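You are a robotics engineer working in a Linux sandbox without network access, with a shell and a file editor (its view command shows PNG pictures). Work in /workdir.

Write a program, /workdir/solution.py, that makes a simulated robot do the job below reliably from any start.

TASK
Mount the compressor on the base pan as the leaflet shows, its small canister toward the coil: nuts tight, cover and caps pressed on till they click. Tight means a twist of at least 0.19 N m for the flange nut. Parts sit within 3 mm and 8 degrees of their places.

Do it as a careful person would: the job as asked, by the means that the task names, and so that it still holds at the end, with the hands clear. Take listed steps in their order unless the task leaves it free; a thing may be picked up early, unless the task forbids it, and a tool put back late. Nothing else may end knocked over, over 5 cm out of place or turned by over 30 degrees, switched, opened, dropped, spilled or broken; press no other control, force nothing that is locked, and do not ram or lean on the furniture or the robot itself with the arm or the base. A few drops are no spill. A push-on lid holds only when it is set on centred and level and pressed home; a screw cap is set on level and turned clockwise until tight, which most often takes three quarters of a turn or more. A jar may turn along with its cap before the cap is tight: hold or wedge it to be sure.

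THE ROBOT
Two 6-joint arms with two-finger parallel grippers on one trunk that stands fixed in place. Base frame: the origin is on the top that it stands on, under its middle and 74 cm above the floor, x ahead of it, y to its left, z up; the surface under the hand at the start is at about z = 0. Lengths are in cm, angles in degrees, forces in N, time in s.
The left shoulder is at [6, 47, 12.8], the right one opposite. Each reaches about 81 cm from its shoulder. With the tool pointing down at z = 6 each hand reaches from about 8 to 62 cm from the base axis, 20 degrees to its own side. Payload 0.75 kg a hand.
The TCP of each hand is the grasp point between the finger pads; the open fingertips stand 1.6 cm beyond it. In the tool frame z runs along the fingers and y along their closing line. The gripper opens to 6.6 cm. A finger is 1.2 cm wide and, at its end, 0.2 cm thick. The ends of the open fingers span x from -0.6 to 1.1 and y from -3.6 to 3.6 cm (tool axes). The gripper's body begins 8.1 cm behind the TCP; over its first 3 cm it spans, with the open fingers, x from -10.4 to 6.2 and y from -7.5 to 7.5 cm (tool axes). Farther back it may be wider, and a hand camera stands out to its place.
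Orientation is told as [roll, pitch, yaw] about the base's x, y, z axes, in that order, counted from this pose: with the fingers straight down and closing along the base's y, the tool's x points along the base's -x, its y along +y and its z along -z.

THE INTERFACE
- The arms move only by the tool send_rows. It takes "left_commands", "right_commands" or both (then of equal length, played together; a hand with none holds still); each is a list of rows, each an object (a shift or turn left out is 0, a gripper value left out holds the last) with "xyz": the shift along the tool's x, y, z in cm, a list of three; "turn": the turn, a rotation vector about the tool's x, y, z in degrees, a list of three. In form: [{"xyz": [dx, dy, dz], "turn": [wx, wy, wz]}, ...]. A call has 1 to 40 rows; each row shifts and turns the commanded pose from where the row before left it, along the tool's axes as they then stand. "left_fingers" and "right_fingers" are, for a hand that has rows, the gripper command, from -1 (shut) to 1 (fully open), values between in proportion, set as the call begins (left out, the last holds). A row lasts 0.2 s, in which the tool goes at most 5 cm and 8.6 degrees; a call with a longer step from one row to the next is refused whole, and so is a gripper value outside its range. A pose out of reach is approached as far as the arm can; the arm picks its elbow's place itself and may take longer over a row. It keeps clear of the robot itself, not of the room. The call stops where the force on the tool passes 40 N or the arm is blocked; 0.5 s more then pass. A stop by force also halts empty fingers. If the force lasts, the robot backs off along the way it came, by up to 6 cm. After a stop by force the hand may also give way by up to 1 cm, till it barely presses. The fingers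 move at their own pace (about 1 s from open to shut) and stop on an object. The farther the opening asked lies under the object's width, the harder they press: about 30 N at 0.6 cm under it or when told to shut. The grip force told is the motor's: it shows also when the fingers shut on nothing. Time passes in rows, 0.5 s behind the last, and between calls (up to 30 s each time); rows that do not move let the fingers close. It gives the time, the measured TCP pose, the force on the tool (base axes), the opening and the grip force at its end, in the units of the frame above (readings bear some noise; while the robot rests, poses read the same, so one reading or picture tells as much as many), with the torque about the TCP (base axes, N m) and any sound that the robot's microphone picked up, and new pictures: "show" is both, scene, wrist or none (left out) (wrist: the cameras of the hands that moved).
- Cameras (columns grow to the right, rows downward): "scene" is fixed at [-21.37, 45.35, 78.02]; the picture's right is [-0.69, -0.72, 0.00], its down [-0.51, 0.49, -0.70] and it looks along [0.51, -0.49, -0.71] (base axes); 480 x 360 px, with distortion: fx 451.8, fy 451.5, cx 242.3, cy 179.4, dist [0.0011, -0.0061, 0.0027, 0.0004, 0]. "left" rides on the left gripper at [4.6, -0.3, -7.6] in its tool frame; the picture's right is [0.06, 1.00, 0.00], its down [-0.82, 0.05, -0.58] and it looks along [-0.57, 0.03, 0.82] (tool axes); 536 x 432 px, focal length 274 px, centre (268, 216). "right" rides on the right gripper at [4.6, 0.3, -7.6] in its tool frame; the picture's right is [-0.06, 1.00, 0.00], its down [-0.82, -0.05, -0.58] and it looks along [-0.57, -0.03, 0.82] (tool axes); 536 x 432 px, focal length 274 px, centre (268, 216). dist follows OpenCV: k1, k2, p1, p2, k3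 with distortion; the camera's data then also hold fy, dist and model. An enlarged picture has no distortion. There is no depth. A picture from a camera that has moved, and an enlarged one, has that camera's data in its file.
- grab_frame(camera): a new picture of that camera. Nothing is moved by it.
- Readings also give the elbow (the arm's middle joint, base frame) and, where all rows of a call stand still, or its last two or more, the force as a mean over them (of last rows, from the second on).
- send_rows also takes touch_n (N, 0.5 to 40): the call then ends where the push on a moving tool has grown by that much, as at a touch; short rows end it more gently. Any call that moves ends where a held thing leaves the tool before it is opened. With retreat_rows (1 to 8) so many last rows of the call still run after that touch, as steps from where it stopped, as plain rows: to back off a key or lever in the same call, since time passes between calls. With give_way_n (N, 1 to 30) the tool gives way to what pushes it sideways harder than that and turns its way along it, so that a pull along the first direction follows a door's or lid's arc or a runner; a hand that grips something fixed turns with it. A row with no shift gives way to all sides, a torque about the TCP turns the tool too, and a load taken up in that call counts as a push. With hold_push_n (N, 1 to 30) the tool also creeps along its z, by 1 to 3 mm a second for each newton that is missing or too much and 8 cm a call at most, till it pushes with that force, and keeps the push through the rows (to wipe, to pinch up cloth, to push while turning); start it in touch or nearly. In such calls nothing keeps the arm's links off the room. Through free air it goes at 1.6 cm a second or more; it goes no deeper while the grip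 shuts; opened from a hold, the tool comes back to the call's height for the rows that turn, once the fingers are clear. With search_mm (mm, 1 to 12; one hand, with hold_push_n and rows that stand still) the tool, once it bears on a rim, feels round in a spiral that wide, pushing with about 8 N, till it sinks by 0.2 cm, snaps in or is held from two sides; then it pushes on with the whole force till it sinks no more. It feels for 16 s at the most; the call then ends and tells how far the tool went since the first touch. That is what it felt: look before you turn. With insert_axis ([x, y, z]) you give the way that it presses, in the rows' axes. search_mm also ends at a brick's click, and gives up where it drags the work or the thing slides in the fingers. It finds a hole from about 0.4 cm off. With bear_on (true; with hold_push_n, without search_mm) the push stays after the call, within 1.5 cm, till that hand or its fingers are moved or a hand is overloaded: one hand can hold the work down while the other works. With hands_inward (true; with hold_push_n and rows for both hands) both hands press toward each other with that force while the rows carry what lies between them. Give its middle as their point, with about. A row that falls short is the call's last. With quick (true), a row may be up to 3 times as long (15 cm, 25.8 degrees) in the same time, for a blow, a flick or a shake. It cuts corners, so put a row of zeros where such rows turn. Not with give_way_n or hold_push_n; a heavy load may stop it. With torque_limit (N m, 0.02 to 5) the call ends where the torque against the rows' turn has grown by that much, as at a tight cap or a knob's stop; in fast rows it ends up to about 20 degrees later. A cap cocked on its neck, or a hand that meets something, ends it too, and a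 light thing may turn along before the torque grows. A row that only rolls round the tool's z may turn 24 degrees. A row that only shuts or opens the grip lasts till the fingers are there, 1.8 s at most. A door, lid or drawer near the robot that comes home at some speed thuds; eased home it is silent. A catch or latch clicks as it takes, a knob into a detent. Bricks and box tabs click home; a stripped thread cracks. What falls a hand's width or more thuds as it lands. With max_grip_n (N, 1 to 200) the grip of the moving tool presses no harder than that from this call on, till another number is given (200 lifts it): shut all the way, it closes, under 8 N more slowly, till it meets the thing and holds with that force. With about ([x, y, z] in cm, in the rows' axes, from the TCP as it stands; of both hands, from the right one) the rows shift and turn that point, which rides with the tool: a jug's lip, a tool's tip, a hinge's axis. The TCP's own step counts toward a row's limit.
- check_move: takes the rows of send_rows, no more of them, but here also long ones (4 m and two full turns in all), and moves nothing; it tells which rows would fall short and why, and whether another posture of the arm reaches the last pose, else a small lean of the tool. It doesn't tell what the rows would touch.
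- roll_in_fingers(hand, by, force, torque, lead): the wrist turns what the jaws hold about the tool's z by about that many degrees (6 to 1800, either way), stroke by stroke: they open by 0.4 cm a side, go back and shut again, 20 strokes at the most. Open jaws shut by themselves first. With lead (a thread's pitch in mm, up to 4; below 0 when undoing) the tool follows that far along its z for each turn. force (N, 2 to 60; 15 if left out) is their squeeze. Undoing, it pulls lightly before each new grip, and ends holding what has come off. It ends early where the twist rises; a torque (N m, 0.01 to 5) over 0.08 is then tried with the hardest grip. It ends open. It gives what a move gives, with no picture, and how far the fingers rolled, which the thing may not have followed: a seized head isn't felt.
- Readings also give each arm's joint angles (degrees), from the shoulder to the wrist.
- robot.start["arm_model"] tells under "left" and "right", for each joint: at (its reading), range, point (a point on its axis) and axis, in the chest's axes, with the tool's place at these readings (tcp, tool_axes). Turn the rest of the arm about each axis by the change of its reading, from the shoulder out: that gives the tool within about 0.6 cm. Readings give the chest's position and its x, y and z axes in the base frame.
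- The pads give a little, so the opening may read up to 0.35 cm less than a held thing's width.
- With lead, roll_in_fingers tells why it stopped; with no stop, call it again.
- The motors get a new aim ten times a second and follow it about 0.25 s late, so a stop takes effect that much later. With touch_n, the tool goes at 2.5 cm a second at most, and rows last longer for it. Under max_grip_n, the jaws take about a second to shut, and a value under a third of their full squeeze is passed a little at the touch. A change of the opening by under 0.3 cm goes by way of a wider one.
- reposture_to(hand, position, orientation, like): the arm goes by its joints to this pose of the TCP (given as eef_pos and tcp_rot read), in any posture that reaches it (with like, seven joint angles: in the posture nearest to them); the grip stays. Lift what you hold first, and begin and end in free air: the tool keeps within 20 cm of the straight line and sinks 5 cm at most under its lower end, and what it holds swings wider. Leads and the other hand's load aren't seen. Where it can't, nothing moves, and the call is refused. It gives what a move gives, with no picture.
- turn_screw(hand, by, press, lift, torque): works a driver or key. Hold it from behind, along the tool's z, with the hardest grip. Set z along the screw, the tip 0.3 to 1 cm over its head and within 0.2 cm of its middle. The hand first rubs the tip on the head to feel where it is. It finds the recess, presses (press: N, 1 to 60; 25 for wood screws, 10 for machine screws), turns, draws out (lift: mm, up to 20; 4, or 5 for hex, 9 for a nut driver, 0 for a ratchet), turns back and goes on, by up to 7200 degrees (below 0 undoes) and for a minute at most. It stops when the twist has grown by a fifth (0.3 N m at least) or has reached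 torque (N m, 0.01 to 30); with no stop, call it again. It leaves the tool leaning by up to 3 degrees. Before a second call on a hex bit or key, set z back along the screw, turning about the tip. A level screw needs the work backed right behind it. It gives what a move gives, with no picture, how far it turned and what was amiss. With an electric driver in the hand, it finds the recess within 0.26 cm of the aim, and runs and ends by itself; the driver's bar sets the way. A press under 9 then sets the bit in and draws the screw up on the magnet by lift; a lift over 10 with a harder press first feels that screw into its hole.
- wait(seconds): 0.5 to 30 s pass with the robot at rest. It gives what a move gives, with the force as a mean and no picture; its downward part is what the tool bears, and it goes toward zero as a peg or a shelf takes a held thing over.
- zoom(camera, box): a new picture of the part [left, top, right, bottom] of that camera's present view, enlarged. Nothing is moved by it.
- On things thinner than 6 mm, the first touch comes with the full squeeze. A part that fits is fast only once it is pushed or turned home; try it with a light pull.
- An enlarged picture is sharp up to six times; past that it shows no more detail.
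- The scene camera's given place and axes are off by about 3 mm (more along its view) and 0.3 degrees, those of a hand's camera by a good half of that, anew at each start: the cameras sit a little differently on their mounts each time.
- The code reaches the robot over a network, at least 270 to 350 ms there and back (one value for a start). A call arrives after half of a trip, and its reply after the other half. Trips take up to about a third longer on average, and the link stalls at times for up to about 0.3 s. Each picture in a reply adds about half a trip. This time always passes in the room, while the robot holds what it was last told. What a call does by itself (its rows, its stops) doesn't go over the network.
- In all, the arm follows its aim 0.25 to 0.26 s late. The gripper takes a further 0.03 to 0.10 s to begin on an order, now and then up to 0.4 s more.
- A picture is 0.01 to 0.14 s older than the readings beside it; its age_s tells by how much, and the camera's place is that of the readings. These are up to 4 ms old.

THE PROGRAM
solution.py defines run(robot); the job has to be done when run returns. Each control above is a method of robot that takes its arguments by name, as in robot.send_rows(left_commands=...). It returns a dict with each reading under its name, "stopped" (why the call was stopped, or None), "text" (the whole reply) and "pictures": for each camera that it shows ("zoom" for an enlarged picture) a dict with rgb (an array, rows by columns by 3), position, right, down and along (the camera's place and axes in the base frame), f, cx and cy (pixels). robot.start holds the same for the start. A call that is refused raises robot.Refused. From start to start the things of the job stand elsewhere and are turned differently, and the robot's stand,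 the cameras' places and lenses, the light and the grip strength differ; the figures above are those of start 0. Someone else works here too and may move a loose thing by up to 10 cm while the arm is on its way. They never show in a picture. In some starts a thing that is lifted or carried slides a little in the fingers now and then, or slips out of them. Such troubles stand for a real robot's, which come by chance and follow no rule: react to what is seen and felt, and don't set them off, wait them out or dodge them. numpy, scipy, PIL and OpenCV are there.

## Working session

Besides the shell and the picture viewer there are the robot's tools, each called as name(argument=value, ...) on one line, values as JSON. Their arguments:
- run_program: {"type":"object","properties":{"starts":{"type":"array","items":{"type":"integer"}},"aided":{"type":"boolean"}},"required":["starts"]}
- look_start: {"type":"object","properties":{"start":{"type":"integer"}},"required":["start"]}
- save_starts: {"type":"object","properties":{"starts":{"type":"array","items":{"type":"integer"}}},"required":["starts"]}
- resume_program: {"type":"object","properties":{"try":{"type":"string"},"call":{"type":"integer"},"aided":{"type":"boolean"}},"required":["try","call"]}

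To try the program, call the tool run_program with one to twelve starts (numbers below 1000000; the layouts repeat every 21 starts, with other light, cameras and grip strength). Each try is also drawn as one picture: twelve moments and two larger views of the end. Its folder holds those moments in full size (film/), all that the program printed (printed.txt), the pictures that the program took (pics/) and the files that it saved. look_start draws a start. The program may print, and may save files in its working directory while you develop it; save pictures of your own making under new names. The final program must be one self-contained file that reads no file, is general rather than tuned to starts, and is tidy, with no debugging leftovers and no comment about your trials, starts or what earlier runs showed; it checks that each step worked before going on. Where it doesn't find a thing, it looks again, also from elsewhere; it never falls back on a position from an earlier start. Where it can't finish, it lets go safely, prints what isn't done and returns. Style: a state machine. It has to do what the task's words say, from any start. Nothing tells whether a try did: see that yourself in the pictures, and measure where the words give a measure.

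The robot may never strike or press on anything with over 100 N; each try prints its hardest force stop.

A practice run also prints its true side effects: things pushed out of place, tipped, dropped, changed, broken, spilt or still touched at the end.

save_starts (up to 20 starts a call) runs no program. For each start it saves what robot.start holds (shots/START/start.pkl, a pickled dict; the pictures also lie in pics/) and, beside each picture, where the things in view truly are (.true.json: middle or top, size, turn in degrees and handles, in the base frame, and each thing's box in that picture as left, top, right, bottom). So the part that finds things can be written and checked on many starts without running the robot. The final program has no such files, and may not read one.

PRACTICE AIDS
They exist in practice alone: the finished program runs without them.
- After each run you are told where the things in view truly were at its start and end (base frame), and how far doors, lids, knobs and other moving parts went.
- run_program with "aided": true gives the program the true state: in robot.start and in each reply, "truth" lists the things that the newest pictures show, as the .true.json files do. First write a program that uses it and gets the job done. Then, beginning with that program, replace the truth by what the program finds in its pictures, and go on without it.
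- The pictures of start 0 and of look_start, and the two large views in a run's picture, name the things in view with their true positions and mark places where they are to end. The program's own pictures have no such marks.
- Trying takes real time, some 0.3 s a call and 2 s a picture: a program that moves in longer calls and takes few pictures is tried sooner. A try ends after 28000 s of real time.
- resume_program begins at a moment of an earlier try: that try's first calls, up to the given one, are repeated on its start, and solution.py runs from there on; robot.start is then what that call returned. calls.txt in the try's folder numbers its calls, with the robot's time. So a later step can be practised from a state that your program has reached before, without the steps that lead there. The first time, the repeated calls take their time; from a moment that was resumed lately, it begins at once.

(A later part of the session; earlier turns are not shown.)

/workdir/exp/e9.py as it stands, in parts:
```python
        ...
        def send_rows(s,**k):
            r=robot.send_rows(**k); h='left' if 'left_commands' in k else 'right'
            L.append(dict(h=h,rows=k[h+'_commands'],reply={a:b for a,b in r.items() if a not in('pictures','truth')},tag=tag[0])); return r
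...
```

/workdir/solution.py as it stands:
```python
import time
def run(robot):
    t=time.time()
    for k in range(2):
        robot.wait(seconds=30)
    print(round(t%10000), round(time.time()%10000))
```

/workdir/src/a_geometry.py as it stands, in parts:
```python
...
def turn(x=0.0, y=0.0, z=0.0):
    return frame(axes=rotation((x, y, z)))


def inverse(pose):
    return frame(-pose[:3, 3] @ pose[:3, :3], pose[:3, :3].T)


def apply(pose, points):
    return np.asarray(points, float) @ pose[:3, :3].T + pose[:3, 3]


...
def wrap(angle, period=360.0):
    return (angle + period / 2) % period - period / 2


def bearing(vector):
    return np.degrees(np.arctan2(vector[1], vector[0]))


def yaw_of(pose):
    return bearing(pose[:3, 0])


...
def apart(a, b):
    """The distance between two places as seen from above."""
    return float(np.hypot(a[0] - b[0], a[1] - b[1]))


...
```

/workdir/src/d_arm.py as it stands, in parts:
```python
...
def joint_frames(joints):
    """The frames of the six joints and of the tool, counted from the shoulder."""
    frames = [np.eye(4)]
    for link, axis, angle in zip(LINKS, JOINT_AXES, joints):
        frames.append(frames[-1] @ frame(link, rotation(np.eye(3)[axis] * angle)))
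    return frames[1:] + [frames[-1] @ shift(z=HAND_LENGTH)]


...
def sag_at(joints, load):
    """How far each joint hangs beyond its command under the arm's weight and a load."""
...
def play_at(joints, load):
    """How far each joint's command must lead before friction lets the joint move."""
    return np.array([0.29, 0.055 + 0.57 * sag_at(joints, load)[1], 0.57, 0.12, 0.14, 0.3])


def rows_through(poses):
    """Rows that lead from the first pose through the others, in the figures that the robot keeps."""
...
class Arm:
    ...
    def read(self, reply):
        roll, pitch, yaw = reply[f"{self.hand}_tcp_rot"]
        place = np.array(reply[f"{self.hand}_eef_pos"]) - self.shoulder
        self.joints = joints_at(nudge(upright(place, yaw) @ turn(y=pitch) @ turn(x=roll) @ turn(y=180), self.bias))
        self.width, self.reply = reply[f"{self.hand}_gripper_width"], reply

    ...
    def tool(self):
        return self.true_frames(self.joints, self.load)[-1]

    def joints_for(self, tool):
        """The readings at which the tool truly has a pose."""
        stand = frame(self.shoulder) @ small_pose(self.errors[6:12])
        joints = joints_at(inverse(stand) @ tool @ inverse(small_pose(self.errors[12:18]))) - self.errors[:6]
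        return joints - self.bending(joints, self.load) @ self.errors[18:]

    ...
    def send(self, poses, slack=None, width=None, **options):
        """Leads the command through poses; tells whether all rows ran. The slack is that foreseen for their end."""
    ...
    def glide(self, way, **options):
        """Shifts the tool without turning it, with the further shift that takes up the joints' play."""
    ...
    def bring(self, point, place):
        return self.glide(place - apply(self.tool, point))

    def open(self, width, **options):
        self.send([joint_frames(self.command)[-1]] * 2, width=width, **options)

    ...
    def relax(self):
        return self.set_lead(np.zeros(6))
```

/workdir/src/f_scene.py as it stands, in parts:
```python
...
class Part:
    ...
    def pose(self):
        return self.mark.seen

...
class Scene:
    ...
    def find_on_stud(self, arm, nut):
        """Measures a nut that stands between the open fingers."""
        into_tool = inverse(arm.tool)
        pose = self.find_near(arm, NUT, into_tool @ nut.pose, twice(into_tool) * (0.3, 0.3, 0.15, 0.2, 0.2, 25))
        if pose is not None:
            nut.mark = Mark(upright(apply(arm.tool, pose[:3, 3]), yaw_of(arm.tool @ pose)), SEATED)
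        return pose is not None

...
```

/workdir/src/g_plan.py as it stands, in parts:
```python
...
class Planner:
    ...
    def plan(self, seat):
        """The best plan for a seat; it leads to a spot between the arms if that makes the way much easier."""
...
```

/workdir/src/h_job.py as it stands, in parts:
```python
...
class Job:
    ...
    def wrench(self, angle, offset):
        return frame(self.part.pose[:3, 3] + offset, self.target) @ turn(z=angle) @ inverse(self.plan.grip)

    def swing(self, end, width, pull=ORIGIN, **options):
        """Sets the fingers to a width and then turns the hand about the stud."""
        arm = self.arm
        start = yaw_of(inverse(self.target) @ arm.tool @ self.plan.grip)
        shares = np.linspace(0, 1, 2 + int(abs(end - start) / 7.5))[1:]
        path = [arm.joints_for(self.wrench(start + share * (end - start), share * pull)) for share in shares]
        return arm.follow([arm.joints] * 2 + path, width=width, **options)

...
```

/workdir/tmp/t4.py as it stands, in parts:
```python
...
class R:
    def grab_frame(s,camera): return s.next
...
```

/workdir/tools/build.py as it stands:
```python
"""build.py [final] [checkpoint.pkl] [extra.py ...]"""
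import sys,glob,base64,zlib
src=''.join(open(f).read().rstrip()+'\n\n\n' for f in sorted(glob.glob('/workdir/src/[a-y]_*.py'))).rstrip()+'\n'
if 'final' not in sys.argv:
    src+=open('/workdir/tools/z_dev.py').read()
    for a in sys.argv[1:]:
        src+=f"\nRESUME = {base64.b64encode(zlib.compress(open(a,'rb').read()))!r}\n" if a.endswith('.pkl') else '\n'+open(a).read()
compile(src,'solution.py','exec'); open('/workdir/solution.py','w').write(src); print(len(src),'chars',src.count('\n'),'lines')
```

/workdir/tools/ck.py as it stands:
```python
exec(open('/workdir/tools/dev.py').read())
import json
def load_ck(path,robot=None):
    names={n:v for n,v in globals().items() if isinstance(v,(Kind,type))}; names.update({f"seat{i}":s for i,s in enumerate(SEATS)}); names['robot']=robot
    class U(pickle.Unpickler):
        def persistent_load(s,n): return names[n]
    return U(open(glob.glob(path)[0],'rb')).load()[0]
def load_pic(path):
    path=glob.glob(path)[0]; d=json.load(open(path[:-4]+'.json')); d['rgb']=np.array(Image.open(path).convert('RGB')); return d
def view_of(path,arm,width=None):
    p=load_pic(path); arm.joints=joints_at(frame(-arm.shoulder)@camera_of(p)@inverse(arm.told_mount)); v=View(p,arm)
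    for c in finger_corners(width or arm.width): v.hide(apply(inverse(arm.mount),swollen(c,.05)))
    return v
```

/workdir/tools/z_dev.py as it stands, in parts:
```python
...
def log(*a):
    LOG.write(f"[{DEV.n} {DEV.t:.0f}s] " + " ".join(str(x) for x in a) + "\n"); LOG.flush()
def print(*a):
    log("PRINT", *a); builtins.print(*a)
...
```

run_program(starts=[0,4,8,1], aided=true)

```text
start 0: the program ran to its end; ended at 62 s after 2 calls; force stops 0; side effects: none; picture: runs/036_start0/film.png
truly, at the start (base frame, cm): compressor middle [38.5, 27.5, 6.4], turned 152.0 degrees; rubber grommet middle [27.0, -42.8, 0.8], turned 110.0 degrees; rubber grommet middle [17.5, -2.9, 0.8], turned -34.0 degrees; rubber grommet middle [18.1, -37.2, 0.8], turned -156.0 degrees; overload protector middle [5.7, 9.2, 0.7], turned -12.0 degrees; flange nut middle [31.7, -24.2, 0.5], turned -59.0 degrees; flange nut middle [47.3, -3.6, 0.5], turned -6.0 degrees; terminal cover middle [16.1, 5.2, 1.2], turned 95.0 degrees; red pipe cap middle [22.9, 19.3, 0.8], turned -128.0 degrees; blue pipe cap middle [23.7, 32.9, 0.8], turned 119.0 degrees; nut driver middle [33.0, -39.0, 9.3], turned -90.0 degrees; base pan middle [31.0, 0.0, 3.9], turned -90.0 degrees
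truly, at the end (base frame, cm): compressor middle [38.5, 27.5, 6.4], turned 152.0 degrees; rubber grommet middle [27.0, -42.8, 0.8], turned 110.0 degrees; rubber grommet middle [17.5, -2.9, 0.8], turned -34.0 degrees; rubber grommet middle [18.1, -37.2, 0.8], turned -156.0 degrees; overload protector middle [5.7, 9.2, 0.7], turned -12.0 degrees; flange nut middle [31.7, -24.2, 0.5], turned -59.0 degrees; flange nut middle [47.3, -3.6, 0.5], turned -6.0 degrees; terminal cover middle [16.1, 5.2, 1.2], turned 95.0 degrees; red pipe cap middle [22.9, 19.3, 0.8], turned -128.0 degrees; blue pipe cap middle [23.7, 32.9, 0.8], turned 119.0 degrees; nut driver middle [33.0, -39.0, 9.3], turned -90.0 degrees; base pan middle [31.0, 0.0, 3.9], turned -90.0 degrees
9254 9271

start 4: the program ran to its end; ended at 62 s after 2 calls; force stops 0; side effects: none; picture: runs/036_start4/film.png
truly, at the start (base frame, cm): compressor middle [36.2, 26.4, 6.4], turned 84.0 degrees; rubber grommet middle [21.3, 11.4, 0.8], turned -49.0 degrees; rubber grommet middle [8.1, -34.4, 0.8], turned -170.0 degrees; rubber grommet middle [11.3, -17.4, 0.8], turned -27.0 degrees; overload protector middle [19.3, 36.5, 0.7], turned -118.0 degrees; flange nut middle [37.6, -26.4, 0.5], turned 165.0 degrees; flange nut middle [14.7, -32.0, 0.5], turned 27.0 degrees; flange nut middle [38.5, -30.9, 0.5], turned 0.0 degrees; terminal cover middle [33.0, 44.4, 1.2], turned 51.0 degrees; red pipe cap middle [9.8, 5.3, 0.8], turned 11.0 degrees; blue pipe cap middle [23.1, 17.3, 0.8], turned 155.0 degrees; base pan middle [26.0, -5.0, 3.9], turned -90.0 degrees; leaflet middle [53.6, -9.3, 13.3], turned -92.0 degrees; nut driver middle [28.0, -44.0, 9.3], turned -90.0 degrees
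truly, at the end (base frame, cm): compressor middle [36.2, 26.4, 6.4], turned 84.0 degrees; rubber grommet middle [21.3, 11.4, 0.8], turned -49.0 degrees; rubber grommet middle [8.1, -34.4, 0.8], turned -170.0 degrees; rubber grommet middle [11.3, -17.4, 0.8], turned -27.0 degrees; overload protector middle [19.3, 36.5, 0.7], turned -118.0 degrees; flange nut middle [37.6, -26.4, 0.5], turned 165.0 degrees; flange nut middle [14.7, -32.0, 0.5], turned 27.0 degrees; flange nut middle [38.5, -30.9, 0.5], turned 0.0 degrees; terminal cover middle [33.0, 44.4, 1.2], turned 51.0 degrees; red pipe cap middle [9.8, 5.3, 0.8], turned 11.0 degrees; blue pipe cap middle [23.1, 17.3, 0.8], turned 155.0 degrees; base pan middle [26.0, -5.0, 3.9], turned -90.0 degrees; leaflet middle [53.6, -9.3, 13.3], turned -92.0 degrees; nut driver middle [28.0, -44.0, 9.3], turned -90.0 degrees
9254 9271

start 8: the program ran to its end; ended at 62 s after 2 calls; force stops 0; side effects: none; picture: runs/036_start8/film.png
truly, at the start (base frame, cm): compressor middle [29.0, 24.8, 6.4], turned -174.0 degrees; rubber grommet middle [14.2, -3.3, 0.8], turned -8.0 degrees; rubber grommet middle [13.5, -29.0, 0.8], turned 123.0 degrees; rubber grommet middle [9.4, -18.3, 0.8], turned -144.0 degrees; overload protector middle [18.1, 41.0, 0.7], turned 86.0 degrees; flange nut middle [30.8, -20.0, 0.5], turned -156.0 degrees; flange nut middle [30.9, -33.8, 0.5], turned -163.0 degrees; flange nut middle [17.3, -17.1, 0.5], turned 56.0 degrees; terminal cover middle [11.5, 13.4, 1.2], turned -146.0 degrees; red pipe cap middle [36.8, 38.2, 0.8], turned -4.0 degrees; blue pipe cap middle [31.7, 42.9, 0.8], turned 107.0 degrees; nut driver middle [33.0, -39.0, 9.3], turned -90.0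 degrees; base pan middle [31.0, 0.0, 3.9], turned -90.0 degrees; leaflet middle [61.0, -10.7, 13.3], turned -81.0 degrees
truly, at the end (base frame, cm): compressor middle [29.0, 24.8, 6.4], turned -174.0 degrees; rubber grommet middle [14.2, -3.3, 0.8], turned -8.0 degrees; rubber grommet middle [13.5, -29.0, 0.8], turned 123.0 degrees; rubber grommet middle [9.4, -18.3, 0.8], turned -144.0 degrees; overload protector middle [18.1, 41.0, 0.7], turned 86.0 degrees; flange nut middle [30.8, -20.0, 0.5], turned -156.0 degrees; flange nut middle [17.3, -17.1, 0.5], turned 56.0 degrees; terminal cover middle [11.5, 13.4, 1.2], turned -146.0 degrees; red pipe cap middle [36.8, 38.2, 0.8], turned -4.0 degrees; blue pipe cap middle [31.7, 42.9, 0.8], turned 107.0 degrees; nut driver middle [33.0, -39.0, 9.3], turned -90.0 degrees; base pan middle [31.0, 0.0, 3.9], turned -90.0 degrees; leaflet middle [61.0, -10.7, 13.3], turned -81.0 degrees
9253 9271

start 1: the program ran to its end; ended at 62 s after 2 calls; force stops 0; side effects: none; picture: runs/036_start1/film.png
truly, at the start (base frame, cm): compressor middle [29.8, 25.1, 6.4], turned -49.0 degrees; rubber grommet middle [30.0, -28.4, 0.8], turned 36.0 degrees; rubber grommet middle [8.8, -3.0, 0.8], turned -43.0 degrees; rubber grommet middle [16.6, -24.7, 0.8], turned -34.0 degrees; overload protector middle [36.2, 38.0, 0.7], turned -98.0 degrees; flange nut middle [14.6, -15.2, 0.5], turned -160.0 degrees; flange nut middle [13.8, -33.0, 0.5], turned 160.0 degrees; flange nut middle [37.9, -21.7, 0.5], turned 175.0 degrees; terminal cover middle [45.6, 28.0, 1.2], turned 99.0 degrees; red pipe cap middle [47.2, 10.7, 0.8], turned -160.0 degrees; blue pipe cap middle [44.8, 36.4, 0.8], turned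 -168.0 degrees; base pan middle [31.0, 0.0, 3.9], turned -90.0 degrees; leaflet middle [64.1, -7.9, 13.3], turned -84.0 degrees; nut driver middle [33.0, -39.0, 9.3], turned -90.0 degrees
truly, at the end (base frame, cm): compressor middle [29.8, 25.1, 6.4], turned -49.0 degrees; rubber grommet middle [30.0, -28.4, 0.8], turned 36.0 degrees; rubber grommet middle [8.8, -3.0, 0.8], turned -43.0 degrees; rubber grommet middle [16.6, -24.7, 0.8], turned -34.0 degrees; overload protector middle [36.2, 38.0, 0.7], turned -98.0 degrees; flange nut middle [14.6, -15.2, 0.5], turned -160.0 degrees; flange nut middle [13.8, -33.0, 0.5], turned 160.0 degrees; flange nut middle [37.9, -21.7, 0.5], turned 175.0 degrees; terminal cover middle [45.6, 28.0, 1.2], turned 99.0 degrees; red pipe cap middle [47.2, 10.7, 0.8], turned -160.0 degrees; blue pipe cap middle [44.8, 36.4, 0.8], turned -168.0 degrees; base pan middle [31.0, 0.0, 3.9], turned -90.0 degrees; leaflet middle [64.1, -7.9, 13.3], turned -84.0 degrees; nut driver middle [33.0, -39.0, 9.3], turned -90.0 degrees
9254 9272
```

```bash
cd /workdir && cat > exp/x7.py <<'E'
def truth(arm,name,near):
    r=DEV.grab_frame(camera=arm.hand); c=[t for t in r['truth'] if name in t['name']]; p=[t for t in r['truth'] if 'pan' in t['name']]
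    t=min(c,key=lambda t:apart(t['centre'],near)); return t['centre'],t['yaw'],(p[0]['centre'][:2],p[0]['yaw']) if p else None
def snug(self):
    arm,nut,point=self.arm,self.part,self.plan.grip[:3,3]
    for rep,(n,st) in enumerate(((8,1),(8,1),(8,2.5))):
        self.swing(10,2.4); self.scene.find_on_stud(arm,nut)
        flat=wrap(yaw_of(nut.pose)-bearing(arm.tool[:3,1])+90,60); log('RES flat off',flat)
        if rep: self.swing(np.clip(10+flat,-15,20),2.4)
        arm.bring(point,nut.pose[:3,3]+.2*UP); arm.open(0); arm.relax(); j0=arm.joints; T0=arm.tool; log('RES start',arm.width,truth(arm,'flange',nut.middle))
        C=joint_frames(arm.command)[-1]; G=self.plan.grip
        for k in range(1,n+1):
            rows=rows_through([C,C@G@turn(z=-st)@inverse(G)])
            arm.read(DEV.send_rows(**{arm.hand+'_commands':rows})); tq=np.array(arm.reply[arm.hand+'_torque'])
            log('RES',k*st,'turned',gap(T0,arm.tool),'w',arm.width,'T',tq,round(tq@arm.tool[:3,2],2),truth(arm,'flange',nut.middle) if k%2==0 else '')
        j=arm.joints; arm.read(DEV.send_rows(**{arm.hand+'_commands':[{}]*2,arm.hand+'_fingers':-.27})); log('RES spring',arm.joints-j,truth(arm,'flange',nut.middle))
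Job.snug=snug
E
python3 tools/build.py runs/035_start8/ck_0505_snug.pkl exp/x7.py; tail -2 runs/035*/calls.txt
```

```text
285828 chars 1681 lines
504 913.0 s send_rows
505 915.3 s send_rows
```

resume_program(try="035_start8", call=505, aided=true)

```text
start 8: the program crashed; ended at 935 s after 20 calls; force stops 0; side effects: none; picture: runs/037_start8/film.png
truly, at the start (base frame, cm): compressor middle [29.0, 24.8, 6.4], turned -174.0 degrees; rubber grommet middle [14.2, -3.3, 0.8], turned -8.0 degrees; rubber grommet middle [13.5, -29.0, 0.8], turned 123.0 degrees; rubber grommet middle [9.4, -18.3, 0.8], turned -144.0 degrees; overload protector middle [18.1, 41.0, 0.7], turned 86.0 degrees; flange nut middle [30.8, -20.0, 0.5], turned -156.0 degrees; flange nut middle [30.9, -33.8, 0.5], turned -163.0 degrees; flange nut middle [17.3, -17.1, 0.5], turned 56.0 degrees; terminal cover middle [11.5, 13.4, 1.2], turned -146.0 degrees; red pipe cap middle [36.8, 38.2, 0.8], turned -4.0 degrees; blue pipe cap middle [31.7, 42.9, 0.8], turned 107.0 degrees; nut driver middle [33.0, -39.0, 9.3], turned -90.0 degrees; base pan middle [31.0, 0.0, 3.9], turned -90.0 degrees; leaflet middle [61.0, -10.7, 13.3], turned -81.0 degrees
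truly, at the end (base frame, cm): compressor middle [27.4, 0.2, 8.7], turned -84.0 degrees; rubber grommet middle [22.0, -0.3, 1.5], turned 118.0 degrees; rubber grommet middle [30.2, 5.6, 1.5], turned -82.0 degrees; overload protector middle [18.1, 41.0, 0.7], turned 86.0 degrees; flange nut middle [30.8, -20.0, 0.5], turned -156.0 degrees; flange nut middle [30.9, -33.8, 0.5], turned -163.0 degrees; flange nut middle [30.2, 5.6, 3.1], turned -1.0 degrees; terminal cover middle [11.5, 13.4, 1.2], turned -146.0 degrees; blue pipe cap middle [31.7, 42.9, 0.8], turned 107.0 degrees; base pan middle [29.8, 0.5, 3.9], turned -84.0 degrees; nut driver middle [33.0, -39.0, 9.3], turned -90.0 degrees; leaflet middle [61.0, -10.7, 13.3], turned -81.0 degrees
Traceback (most recent call last):
  File "solution.py", line 1657, in run
    while state: state = job.step(state)
                         ~~~~~~~~^^^^^^^
  File "solution.py", line 1642, in _dev_step
    return _step(self, state)
  File "solution.py", line 1359, in step
    return state()
  File "solution.py", line 1680, in snug
    j=arm.joints; arm.read(DEV.send_rows(**{arm.hand+'_commands':[{}]*2,arm.hand+'_fingers':-.27})); log('RES spring',arm.joints-j,truth(arm,'flange',nut.middle))
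                           ~~~~~~~~~~~~~^^^^^^^^^^^^^^^^^^^^^^^^^^^^^^^^^^^^^^^^^^^^^^^^^^^^^^^^^^
  File "solution.py", line 1591, in call
    CALLS.write(f"{s.n} t{s.t} {h[0]} rows{len(k[h+'_commands'])} {np.sum([c['xyz']+c['turn'] for c in k[h+'_commands']],0)} { {a:b for a,b in k.items() if 'commands' not in a} } pos{r[h+'_eef_pos']} F{r[h+'_force']} T{r[h+'_torque']} w{r[h+'_gripper_width']} g{r[h+'_grip_force']} {r['stopped']} {extra}\n"); CALLS.flush()
                                                                           ~^^^^^^^
KeyError: 'xyz'
```

```bash
cd /workdir; W=200 tools/lg 037 
```

```text
[505] STATE snug flange nut left w1.53
[508] fit flange nut q0.88 s1.00 at[30.08 4.81 2.34] yaw149.2 tilt0.2 truth[30.3, 5.5, 3.1] yaw-1.0 tilt0 err[-0.23 -0.68 -0.26]
[508] RES flat off -16.070682304651882
[512] RES start 1.35 ([30.2, 5.5, 3.1], -1.0, ([29.9, 0.4], -84.0))
[513] RES 1 turned [-0.02 0.03 0. -0.03 0.09 -0.65] w 1.35 T [0. -0.06 0.07] -0.03 
[515] RES 2 turned [-0. 0.04 0.01 -0.06 0.17 -1.6 ] w 1.34 T [0. -0.07 0.09] -0.05 ([30.2, 5.5, 3.1], -1.0, ([29.8, 0.5], -84.0))
[516] RES 3 turned [-0.02 0.06 0. -0.11 -0.11 -2.66] w 1.3 T [-0.07 -0.13 0.08] -0.02 
[518] RES 4 turned [-0.05 0.11 0.01 0.02 0.19 -3.81] w 1.29 T [-0.05 -0.07 0.06] -0.02 ([30.2, 5.6, 3.1], -1.0, ([29.8, 0.5], -84.0))
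[519] RES 5 turned [-0.03 0.09 0.01 -0.04 -0.09 -4.96] w 1.29 T [-0.09 -0.07 0. ] 0.02 
[521] RES 6 turned [-0.01 0.09 0.02 0.2 0.22 -6.01] w 1.28 T [-0.03 -0.1 0.02] 0.03 ([30.2, 5.6, 3.1], -1.0, ([29.8, 0.5], -84.0))
[522] RES 7 turned [0.01 0.09 0.02 0.15 -0.15 -7.32] w 1.26 T [-0.08 -0.04 0.04] -0.02 
[524] RES 8 turned [0.03 0.11 0.02 0.31 0.06 -7.82] w 1.27 T [-0.09 0.03 -0.01] -0.01 ([30.2, 5.6, 3.1], -1.0, ([29.8, 0.5], -84.0))
[525] Traceback (most recent call last):
 File "solution.py", line 1657, in run
 while state: state = job.step(state)
 ~~~~~~~~^^^^^^^
 File "solution.py", line 1642, in _dev_step
 return _step(self, state)
 File "solution.py", line 1359, in step
 return state()
 File "solution.py", line 1680, in snug
 j=arm.joints; arm.read(DEV.send_rows(**{arm.hand+'_commands':[{}]*2,arm.hand+'_fingers':-.27})); log('RES spring',arm.joints-j,truth(arm,'flange',nut.middle))
 ~~~~~~~~~~~~~^^^^^^^^^^^^^^^^^^^^^^^^^^^^^^^^^^^^^^^^^^^^^^^^^^^^^^^^^^
 File "solution.py", line 1591, in call
 CALLS.write(f"{s.n} t{s.t} {h[0]} rows{len(k[h+'_commands'])} {np.sum([c['xyz']+c['turn'] for c in k[h+'_commands']],0)} { {a:b for a,b in k.items() if 'commands' not in a} } pos{r[h+'_eef_pos']} F{r
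 ~^^^^^^^
KeyError: 'xyz'
```

```bash
cd /workdir && sed -i 's/((8,1),(8,1),(8,2.5))/((14,3),(10,2))/; s/\[{}\]\*2/[{"xyz":[0,0,0],"turn":[0,0,0]}]*2/; s/self.swing(10,2.4)/self.swing(17,2.4)/; s/np.clip(10+flat,-15,20)/np.clip(17+flat,-15,20)/' exp/x7.py && python3 tools/build.py runs/035_start8/ck_0505_snug.pkl exp/x7.py
```

```text
285850 chars 1681 lines
```

resume_program(try="035_start8", call=505, aided=true)

```text
start 8: the program ran to its end; ended at 967 s after 55 calls; force stops 0; side effects: cp pan is still touched; picture: runs/038_start8/film.png
truly, at the start (base frame, cm): compressor middle [29.0, 24.8, 6.4], turned -174.0 degrees; rubber grommet middle [14.2, -3.3, 0.8], turned -8.0 degrees; rubber grommet middle [13.5, -29.0, 0.8], turned 123.0 degrees; rubber grommet middle [9.4, -18.3, 0.8], turned -144.0 degrees; overload protector middle [18.1, 41.0, 0.7], turned 86.0 degrees; flange nut middle [30.8, -20.0, 0.5], turned -156.0 degrees; flange nut middle [30.9, -33.8, 0.5], turned -163.0 degrees; flange nut middle [17.3, -17.1, 0.5], turned 56.0 degrees; terminal cover middle [11.5, 13.4, 1.2], turned -146.0 degrees; red pipe cap middle [36.8, 38.2, 0.8], turned -4.0 degrees; blue pipe cap middle [31.7, 42.9, 0.8], turned 107.0 degrees; nut driver middle [33.0, -39.0, 9.3], turned -90.0 degrees; base pan middle [31.0, 0.0, 3.9], turned -90.0 degrees; leaflet middle [61.0, -10.7, 13.3], turned -81.0 degrees
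truly, at the end (base frame, cm): compressor middle [27.5, 0.2, 8.7], turned -85.0 degrees; rubber grommet middle [22.1, -0.3, 1.5], turned 118.0 degrees; rubber grommet middle [30.3, 5.6, 1.5], turned -82.0 degrees; rubber grommet middle [31.3, -4.5, 1.5], turned 55.0 degrees; overload protector middle [18.1, 41.0, 0.7], turned 86.0 degrees; flange nut middle [30.8, -20.0, 0.5], turned -156.0 degrees; flange nut middle [30.9, -33.8, 0.5], turned -163.0 degrees; flange nut middle [30.3, 5.5, 3.1], turned -5.0 degrees; terminal cover middle [11.5, 13.4, 1.2], turned -146.0 degrees; blue pipe cap middle [31.7, 42.9, 0.8], turned 107.0 degrees; base pan middle [29.9, 0.4, 3.9], turned -84.0 degrees; nut driver middle [33.0, -39.0, 9.3], turned -90.0 degrees; leaflet middle [61.0, -10.7, 13.3], turned -81.0 degrees
```

```bash
cd /workdir; W=200 tools/lg 038 
```

```text
[505] STATE snug flange nut left w1.53
[508] fit flange nut q0.87 s1.00 at[30.1 4.82 2.34] yaw-91.9 tilt0.1 truth[30.3, 5.5, 3.1] yaw-1.0 tilt0 err[-0.2 -0.68 -0.26]
[508] RES flat off -24.307720926152456
[512] RES start 1.39 ([30.2, 5.5, 3.1], -1.0, ([29.8, 0.4], -84.0))
[513] RES 3 turned [0.02 0.03 0.01 -0.09 -0.12 -2.26] w 1.36 T [-0.02 -0.03 0.14] -0.11 
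[515] RES 6 turned [0.02 0.14 0.01 0. 0.11 -5.57] w 1.38 T [0.01 -0.11 0.12] -0.05 ([30.2, 5.5, 3.1], -1.0, ([29.8, 0.5], -84.0))
[516] RES 9 turned [0.06 0.19 0. 0.14 0.25 -8.12] w 1.34 T [-0.03 -0.09 0.05] -0.01 
[518] RES 12 turned [0.1 0.24 0. 0.08 0.33 -11.78] w 1.29 T [0.05 -0.17 0.01] 0.08 ([30.1, 5.6, 3.1], -1.0, ([29.8, 0.5], -84.0))
[519] RES 15 turned [0.14 0.26 -0. 0.08 0.23 -14.34] w 1.25 T [0.05 -0.15 -0.01] 0.08 
[521] RES 18 turned [0.18 0.31 0.03 0.34 0.28 -17.44] w 1.24 T [0.05 -0.12 -0.02] 0.08 ([30.1, 5.6, 3.1], -1.0, ([29.8, 0.5], -84.0))
[522] RES 21 turned [0.26 0.29 0.02 0.03 0.65 -20.59] w 1.23 T [0.02 -0.17 -0.03] 0.11 
[524] RES 24 turned [0.29 0.28 0.01 0.19 0.85 -23.39] w 1.2 T [0.02 -0.14 0.14] -0.06 ([30.1, 5.6, 3.1], -1.0, ([29.8, 0.5], -84.0))
[525] RES 27 turned [0.33 0.26 0.02 0.08 0.82 -25.79] w 1.2 T [0.02 -0.08 0.35] -0.27 
[527] RES 30 turned [0.39 0.23 0.02 -0.15 0.95 -28.59] w 1.21 T [0. -0.1 0.44] -0.34 ([30.1, 5.6, 3.1], -1.0, ([29.8, 0.5], -84.0))
[528] RES 33 turned [0.43 0.22 0.03 0.13 1.14 -31.69] w 1.25 T [0.05 -0.09 0.42] -0.33 
[530] RES 36 turned [0.49 0.25 0.01 -0.06 1.02 -34.65] w 1.29 T [0.03 -0.11 0.41] -0.31 ([30.1, 5.6, 3.1], -2.0, ([29.8, 0.5], -84.0))
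[531] RES 39 turned [0.55 0.23 0.03 0.44 1.29 -37.79] w 1.3 T [0.11 0.01 0.34] -0.32 
[533] RES 42 turned [0.63 0.24 0.05 0.44 1.35 -40.85] w 1.3 T [0.03 -0.09 0.4 ] -0.32 ([30.1, 5.6, 3.1], -3.0, ([29.8, 0.5], -84.0))
[535] RES spring [-0.2 0.04 -0.11 -0. 0.24 0.33] ([30.2, 5.6, 3.1], -3.0, ([29.8, 0.5], -84.0))
[538] fit flange nut q0.88 s1.00 at[30.03 4.85 2.31] yaw-151.7 tilt0.3 truth[30.2, 5.5, 3.1] yaw-3.0 tilt0 err[-0.17 -0.65 -0.29]
[538] RES flat off -23.47912300077931
[543] RES start 1.2 ([30.2, 5.5, 3.1], -3.0, ([29.8, 0.5], -84.0))
[544] RES 2 turned [0.02 0.01 -0.01 -0.3 0.19 -1.4 ] w 1.2 T [-0.09 -0.08 0.16] -0.1 
[546] RES 4 turned [0.06 -0.01 -0. -0.2 0.36 -2.99] w 1.21 T [-0.01 -0.12 0.28] -0.19 ([30.2, 5.5, 3.1], -3.0, ([29.8, 0.5], -84.0))
[547] RES 6 turned [0.1 -0. 0.01 -0.09 0.61 -5.04] w 1.24 T [-0.01 -0.13 0.4 ] -0.29 
[549] RES 8 turned [0.15 -0.04 0.02 -0.09 0.69 -7.19] w 1.25 T [0.01 -0.18 0.28] -0.16 ([30.2, 5.5, 3.1], -3.0, ([29.8, 0.5], -84.0))
[550] RES 10 turned [0.17 -0.04 0.03 -0.19 0.7 -8.59] w 1.27 T [0.03 -0.18 0.43] -0.3 
[552] RES 12 turned [0.2 -0.01 0.01 -0.06 0.94 -10.74] w 1.26 T [0.05 -0.1 0.36] -0.28 ([30.2, 5.5, 3.1], -4.0, ([29.8, 0.5], -84.0))
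[553] RES 14 turned [0.23 -0.04 0.02 -0.05 1.02 -12.69] w 1.28 T [0.04 -0.15 0.42] -0.31 
[555] RES 16 turned [0.26 -0.04 0.03 -0.05 1.01 -14.59] w 1.29 T [0.03 -0.12 0.36] -0.27 ([30.2, 5.5, 3.1], -5.0, ([29.8, 0.5], -84.0))
[556] RES 18 turned [0.29 -0.07 0.03 -0.02 1.17 -16.49] w 1.29 T [-0.04 -0.06 0.4 ] -0.32 
[558] RES 20 turned [0.32 -0.1 0. 0. 1.25 -18.33] w 1.3 T [-0.1 -0.08 0.4 ] -0.3 ([30.2, 5.5, 3.1], -5.0, ([29.8, 0.5], -84.0))
[560] RES spring [-0.14 0.04 -0.18 0.04 0.42 0.84] ([30.3, 5.5, 3.1], -5.0, ([29.9, 0.4], -84.0))
```

```bash
cd /workdir && cat > exp/x8.py <<'E'
def swing2(self,end,width,gain,step,pause=2,**options):
    arm=self.arm; start = yaw_of(inverse(self.target) @ arm.tool @ self.plan.grip)
    path=[arm.joints_for(self.wrench(a,.15*UP)) for a in np.linspace(start,end,2+int(abs(end-start)/step))]
    poses, slack, play = [], arm.slack, arm.play
    for k,(before, after) in enumerate(zip(path, path[1:])):
        slack = np.clip(slack + gain*(after - before), -play, play)
        if k==0: poses+=[joint_frames(arm.command)[-1]]*pause
        poses.append(joint_frames(after - sag_at(after, 0) + slack)[-1])
    return poses,slack
def tighten(self):
    arm, nut, point = self.arm, self.part, self.plan.grip[:3, 3]
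    err=lambda:apply(arm.tool,point)-nut.pose[:3,3]-.15*UP
    log('RES joints',*[arm.joints_for(self.wrench(a,0*UP)).round(1) for a in (20,0,-20)])
    for gain in (1,10):
        arm.send(*swing2(self,20,2.8,gain,7.5),width=2.8)
        poses,slack=swing2(self,-20,2.8,gain,7.5,1); rows=rows_through(poses); out=[err()]
        for r in rows: arm.read(DEV.send_rows(**{arm.hand+'_commands':[r]})); out.append(err())
        arm.slack=slack; log('RES air',gain,*out)
    for gain,width,step in ((1,0,7.5),(10,0,7.5),(10,1.2,7.5),(1,1.2,7.5),(10,0,4)):
        es=[]
        for k in range(5):
            arm.send(*swing2(self,20,2.4,gain,7.5),width=2.4)
            if k==0: self.scene.find_on_stud(arm,nut); p0=nut.pose
            if k==4: break
            if np.linalg.norm(err())>.2: arm.glide(-err())
            e0=err(); arm.send(*swing2(self,-20,width,gain,step),width=width); es+=[e0,err(),arm.width,arm.reply[arm.hand+'_grip_force']]
        self.scene.find_on_stud(arm,nut); log('RES',gain,width,step,'drift',gap(p0,nut.pose)[:3],*es)
Job.tighten=tighten
E
python3 tools/build.py runs/031_start8/ck_0283_insert.pkl exp/x8.py
```

```text
269744 chars 1692 lines
```

resume_program(try="031_start8", call=283, aided=true)

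```text
start 8: the program ran to its end; ended at 689 s after 117 calls; force stops 0; side effects: none; picture: runs/039_start8/film.png
truly, at the start (base frame, cm): compressor middle [29.0, 24.8, 6.4], turned -174.0 degrees; rubber grommet middle [14.2, -3.3, 0.8], turned -8.0 degrees; rubber grommet middle [13.5, -29.0, 0.8], turned 123.0 degrees; rubber grommet middle [9.4, -18.3, 0.8], turned -144.0 degrees; overload protector middle [18.1, 41.0, 0.7], turned 86.0 degrees; flange nut middle [30.8, -20.0, 0.5], turned -156.0 degrees; flange nut middle [30.9, -33.8, 0.5], turned -163.0 degrees; flange nut middle [17.3, -17.1, 0.5], turned 56.0 degrees; terminal cover middle [11.5, 13.4, 1.2], turned -146.0 degrees; red pipe cap middle [36.8, 38.2, 0.8], turned -4.0 degrees; blue pipe cap middle [31.7, 42.9, 0.8], turned 107.0 degrees; nut driver middle [33.0, -39.0, 9.3], turned -90.0 degrees; base pan middle [31.0, 0.0, 3.9], turned -90.0 degrees; leaflet middle [61.0, -10.7, 13.3], turned -81.0 degrees
truly, at the end (base frame, cm): compressor middle [27.8, 0.4, 8.7], turned -88.0 degrees; rubber grommet middle [30.9, 5.7, 1.5], turned -85.0 degrees; overload protector middle [18.1, 41.0, 0.7], turned 86.0 degrees; flange nut middle [30.8, -20.0, 0.5], turned -156.0 degrees; flange nut middle [30.9, -33.8, 0.5], turned -163.0 degrees; flange nut middle [30.9, 5.7, 3.6], turned 46.0 degrees; terminal cover middle [11.5, 13.4, 1.2], turned -146.0 degrees; base pan middle [30.2, 0.6, 3.9], turned -88.0 degrees; nut driver middle [33.0, -39.0, 9.3], turned -90.0 degrees; leaflet middle [61.0, -10.7, 13.3], turned -81.0 degrees
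off [-0.04  0.06  0.47 -0.74  0.65 -0.15]
```

```bash
cd /workdir; W=300 tools/lg 039 | grep "RES\|fit" | sed -E 's/fit flange nut (q[0-9.]+).*truth/\1 /; s/ tilt0 err.*//' 
```

```text
[299] q0.72 [31.9, 5.1, 3.8] yaw21.0
[303] q0.58 [31.9, 5.1, 3.8] yaw21.0
[303] q0.61 [31.9, 5.1, 3.8] yaw21.0
[307] q0.88 [31.9, 5.1, 3.8] yaw21.0
[311] RES joints [-57.1 17.1 108.4 -7.8 25.8 -164.1] [-52.1 19.1 105.3 -27.4 33.6 -125.4] [-48.5 23.1 98.7 -33.2 46.2 -101. ]
[318] RES air 1 [-0.15 -0.19 0.19] [0.1 0.26 0.32] [0.2 0.06 0.16] [0.11 0.13 -0.08] [0.14 0.21 -0.08] [0.1 0.14 -0.08] [0.18 0.13 -0.01]
[325] RES air 10 [-0.11 -0.01 0.08] [0.21 0.01 -0.08] [0.07 -0.01 -0.1 ] [0.14 0.01 -0.08] [0.11 0.09 -0.13] [0.08 0.05 -0.15] [0.19 0.07 -0.15]
[328] q0.90 [32.0, 5.1, 3.8] yaw21.0
[340] q0.88 [31.7, 5.2, 3.8] yaw-134.0
[340] RES 1 0 7.5 drift [-0.32 0.18 -0.05] [0.08 -0.14 -0. ] [-0.09 -0.23 0.05] 1.2 33.0 [0.02 0.19 0.02] [-0.01 0.13 0.04] 1.37 33.3 [0.08 -0.04 -0.06] [-0.2 0.05 -0.02] 1.33 33.1 [0. -0.05 0.01] [-0.31 -0.06 -0.01] 1.22 33.5
[343] q0.87 [31.7, 5.2, 3.8] yaw-134.0
[356] q0.88 [31.6, 5.2, 3.7] yaw62.0
[356] RES 10 0 7.5 drift [-0.06 0.03 -0.05] [0.02 0.2 -0.06] [0.15 0.12 -0.01] 1.34 33.4 [0.03 -0.01 -0.04] [0.08 0.07 0.01] 1.37 33.6 [0.05 -0.01 0.02] [0. 0.07 0.01] 1.23 33.5 [-0. 0.04 -0.04] [-0.03 0.11 0.01] 1.34 33.4
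[359] q0.88 [31.6, 5.2, 3.7] yaw62.0
[370] q0.88 [31.5, 5.3, 3.7] yaw-58.0
[370] RES 10 1.2 7.5 drift [-0.1 0.04 -0.05] [0.03 0.02 -0.03] [-0.06 -0.13 0.04] 1.28 6.9 [0.01 0.17 -0.05] [-0.05 0.09 0.03] 1.38 12.1 [0.06 -0.15 -0.01] [-0.12 -0.1 0.04] 1.26 6.1 [0.03 0.03 0.06] [-0.13 -0.09 0.11] 1.4 11.8
[373] q0.89 [31.5, 5.3, 3.7] yaw-58.0
[385] q0.84 [31.1, 5.7, 3.6] yaw-171.0
[385] RES 1 1.2 7.5 drift [-0.46 0.42 -0.03] [0.06 0.08 -0.05] [-0.07 -0.06 0.04] 1.29 6.0 [0.06 -0.13 0.06] [-0.25 0.06 0.07] 1.39 12.6 [0.13 0.1 -0.02] [-0.37 0.01 0.04] 1.28 6.3 [0.06 0.06 -0.06] [-0.49 0.01 -0.01] 1.36 14.0
[388] q0.86 [31.1, 5.7, 3.6] yaw-171.0
[400] q0.88 [30.9, 5.7, 3.6] yaw46.0
[400] RES 10 0 4 drift [-0.2 -0.02 -0.04] [-0.24 -0.14 -0.03] [-0.12 -0.1 0.04] 1.2 32.7 [0.15 0.04 0.11] [-0.11 -0.06 0.06] 1.34 32.9 [0.02 0.07 -0.15] [-0.13 -0.03 -0.18] 1.57 33.4 [0.1 -0. 0.03] [-0.16 -0.04 0.05] 1.23 32.8
```

```bash
cd /workdir && W=400 tools/mv 035 503 505; tools/mv 038 506 511; python3 - <<'E'
exec(open('/workdir/tools/ck.py').read())
j=np.array([-52.1,19.1,105.3,-27.4,33.6,-125.4]); print(sag_at(j,0),play_at(j,0),gap(joint_frames(j-sag_at(j,0))[-1],joint_frames(j)[-1]))
E
tools/lg 031 | grep STATE | head -0; grep STATE runs/031*/log.txt | awk '{print $1,$2,$4,$NF}' | tr '\n' ';'
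```

```text
503 l rows8 [0.37 1.07 -0.52 20.3 0.1 -35.4 ] {'left_fingers': -0.2727272727272727} pos[30.28 5.72 4.14] F[3.6 -3.3 2.6] T[0.07 0.09 -0.08] w2.38 g0.3
504 l rows1 [-0.14 0.25 -0.08 0. 0. 0. ] pos[30.26 5.72 4.14] F[4.3 -4.9 1.2] T[0.02 0.08 -0.07] w2.35 g0.0
 glide [-0.29 0.04 -0.01] went [-0.02 0. -0. -0.11 -0.24 0.2 ] lead [-1.43 -1.85 0.27 -2.69 8.5 6.62]
505 l rows8 [-0.18 -1.23 0.67 -19.9 -0.7 35.4 ] {'torque_limit': 0.2 'left_fingers': -1.0} pos[30.06 5.83 4.15] F[2.4 -1.5 3.1] T[0.1 0.07 -0.12] w1.53 g32.9 stopped in row 5 (left hand): the torque grew by the amount asked; the commanded pose is now the measured one ['stopped in row 5 (left hand): the torque grew by the amount asked; the commanded pose is now the measured one']
506 l rows4 [0.07 0.33 -0.24 6.2 0.5 -10.9 ] {'left_fingers': -0.2727272727272727} pos[30.07 5.91 4.13] F[5.4 -5.8 -0.9] T[0.04 0.1 -0.05] w2.42 g0.1
509 l rows2 [-0.17 0.21 -0.27 0. 0. 0. ] pos[29.79 6.07 4.1] F[6.4 -5.1 -1.8] T[0.1 0.07 -0.03] w2.45 g0.1
 glide [-0.3 0.19 0.16] went [-0.27 0.16 -0.04 0.1 0.03 -0.1 ] lead [-0.31 -0.84 0.41 -0.35 0.06 0.62]
510 l rows2 [0. 0. 0. 0. 0. 0.] {'left_fingers': -1.0} pos[29.7 6.11 4.28] F[4.6 -5.3 0.1] T[0.14 0.11 -0.05] w1.39 g32.8
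511 l rows3 [-0.11 -0.26 0.25 0.5 -0.4 -0.7 ] pos[29.7 6.11 4.29] F[0.0 1.2 -0.9] T[-0.08 -0.02 -0.16] w1.39 g32.9
[0.    1.114 0.407 0.    0.155 0.   ] [0.29 0.69 0.57 0.12 0.14 0.3 ] [-0.282  0.329 -1.2    1.285  1.05  -0.059]
[0 0s] survey cpu0;[36 68s] choose cpu10;[36 68s] approach cpu12;[42 93s] grasp cpu13;[56 110s] carry cpu13;[60 121s] align cpu14;[69 130s] insert cpu14;[88 151s] release cpu15;[93 159s] check cpu15;[95 160s] choose cpu15;[95 160s] approach cpu16;[99 172s] grasp cpu17;[113 189s] carry cpu18;[117 204s] align cpu18;[121 207s] insert cpu18;[141 228s] release cpu19;[146 236s] check cpu19;[148 238s] choose cpu19;[148 238s] approach cpu20;[152 250s] grasp cpu20;[167 268s] carry cpu21;[171 281s] align cpu21;[175 284s] insert cpu22;[193 303s] release cpu22;[198 311s] check cpu22;[200 313s] choose cpu23;[200 313s] approach cpu23;[205 331s] grasp cpu24;[222 352s] carry cpu27;[226 367s] align cpu30;[230 372s] insert cpu32;[245 390s] release cpu32;[250 400s] check cpu35;[252 401s] choose cpu39;[252 401s] approach cpu46;[257 428s] approach cpu48;[262 444s] grasp cpu49;[275 461s] carry cpu50;[279 475s] align cpu50;[283 478s] insert cpu50;
```

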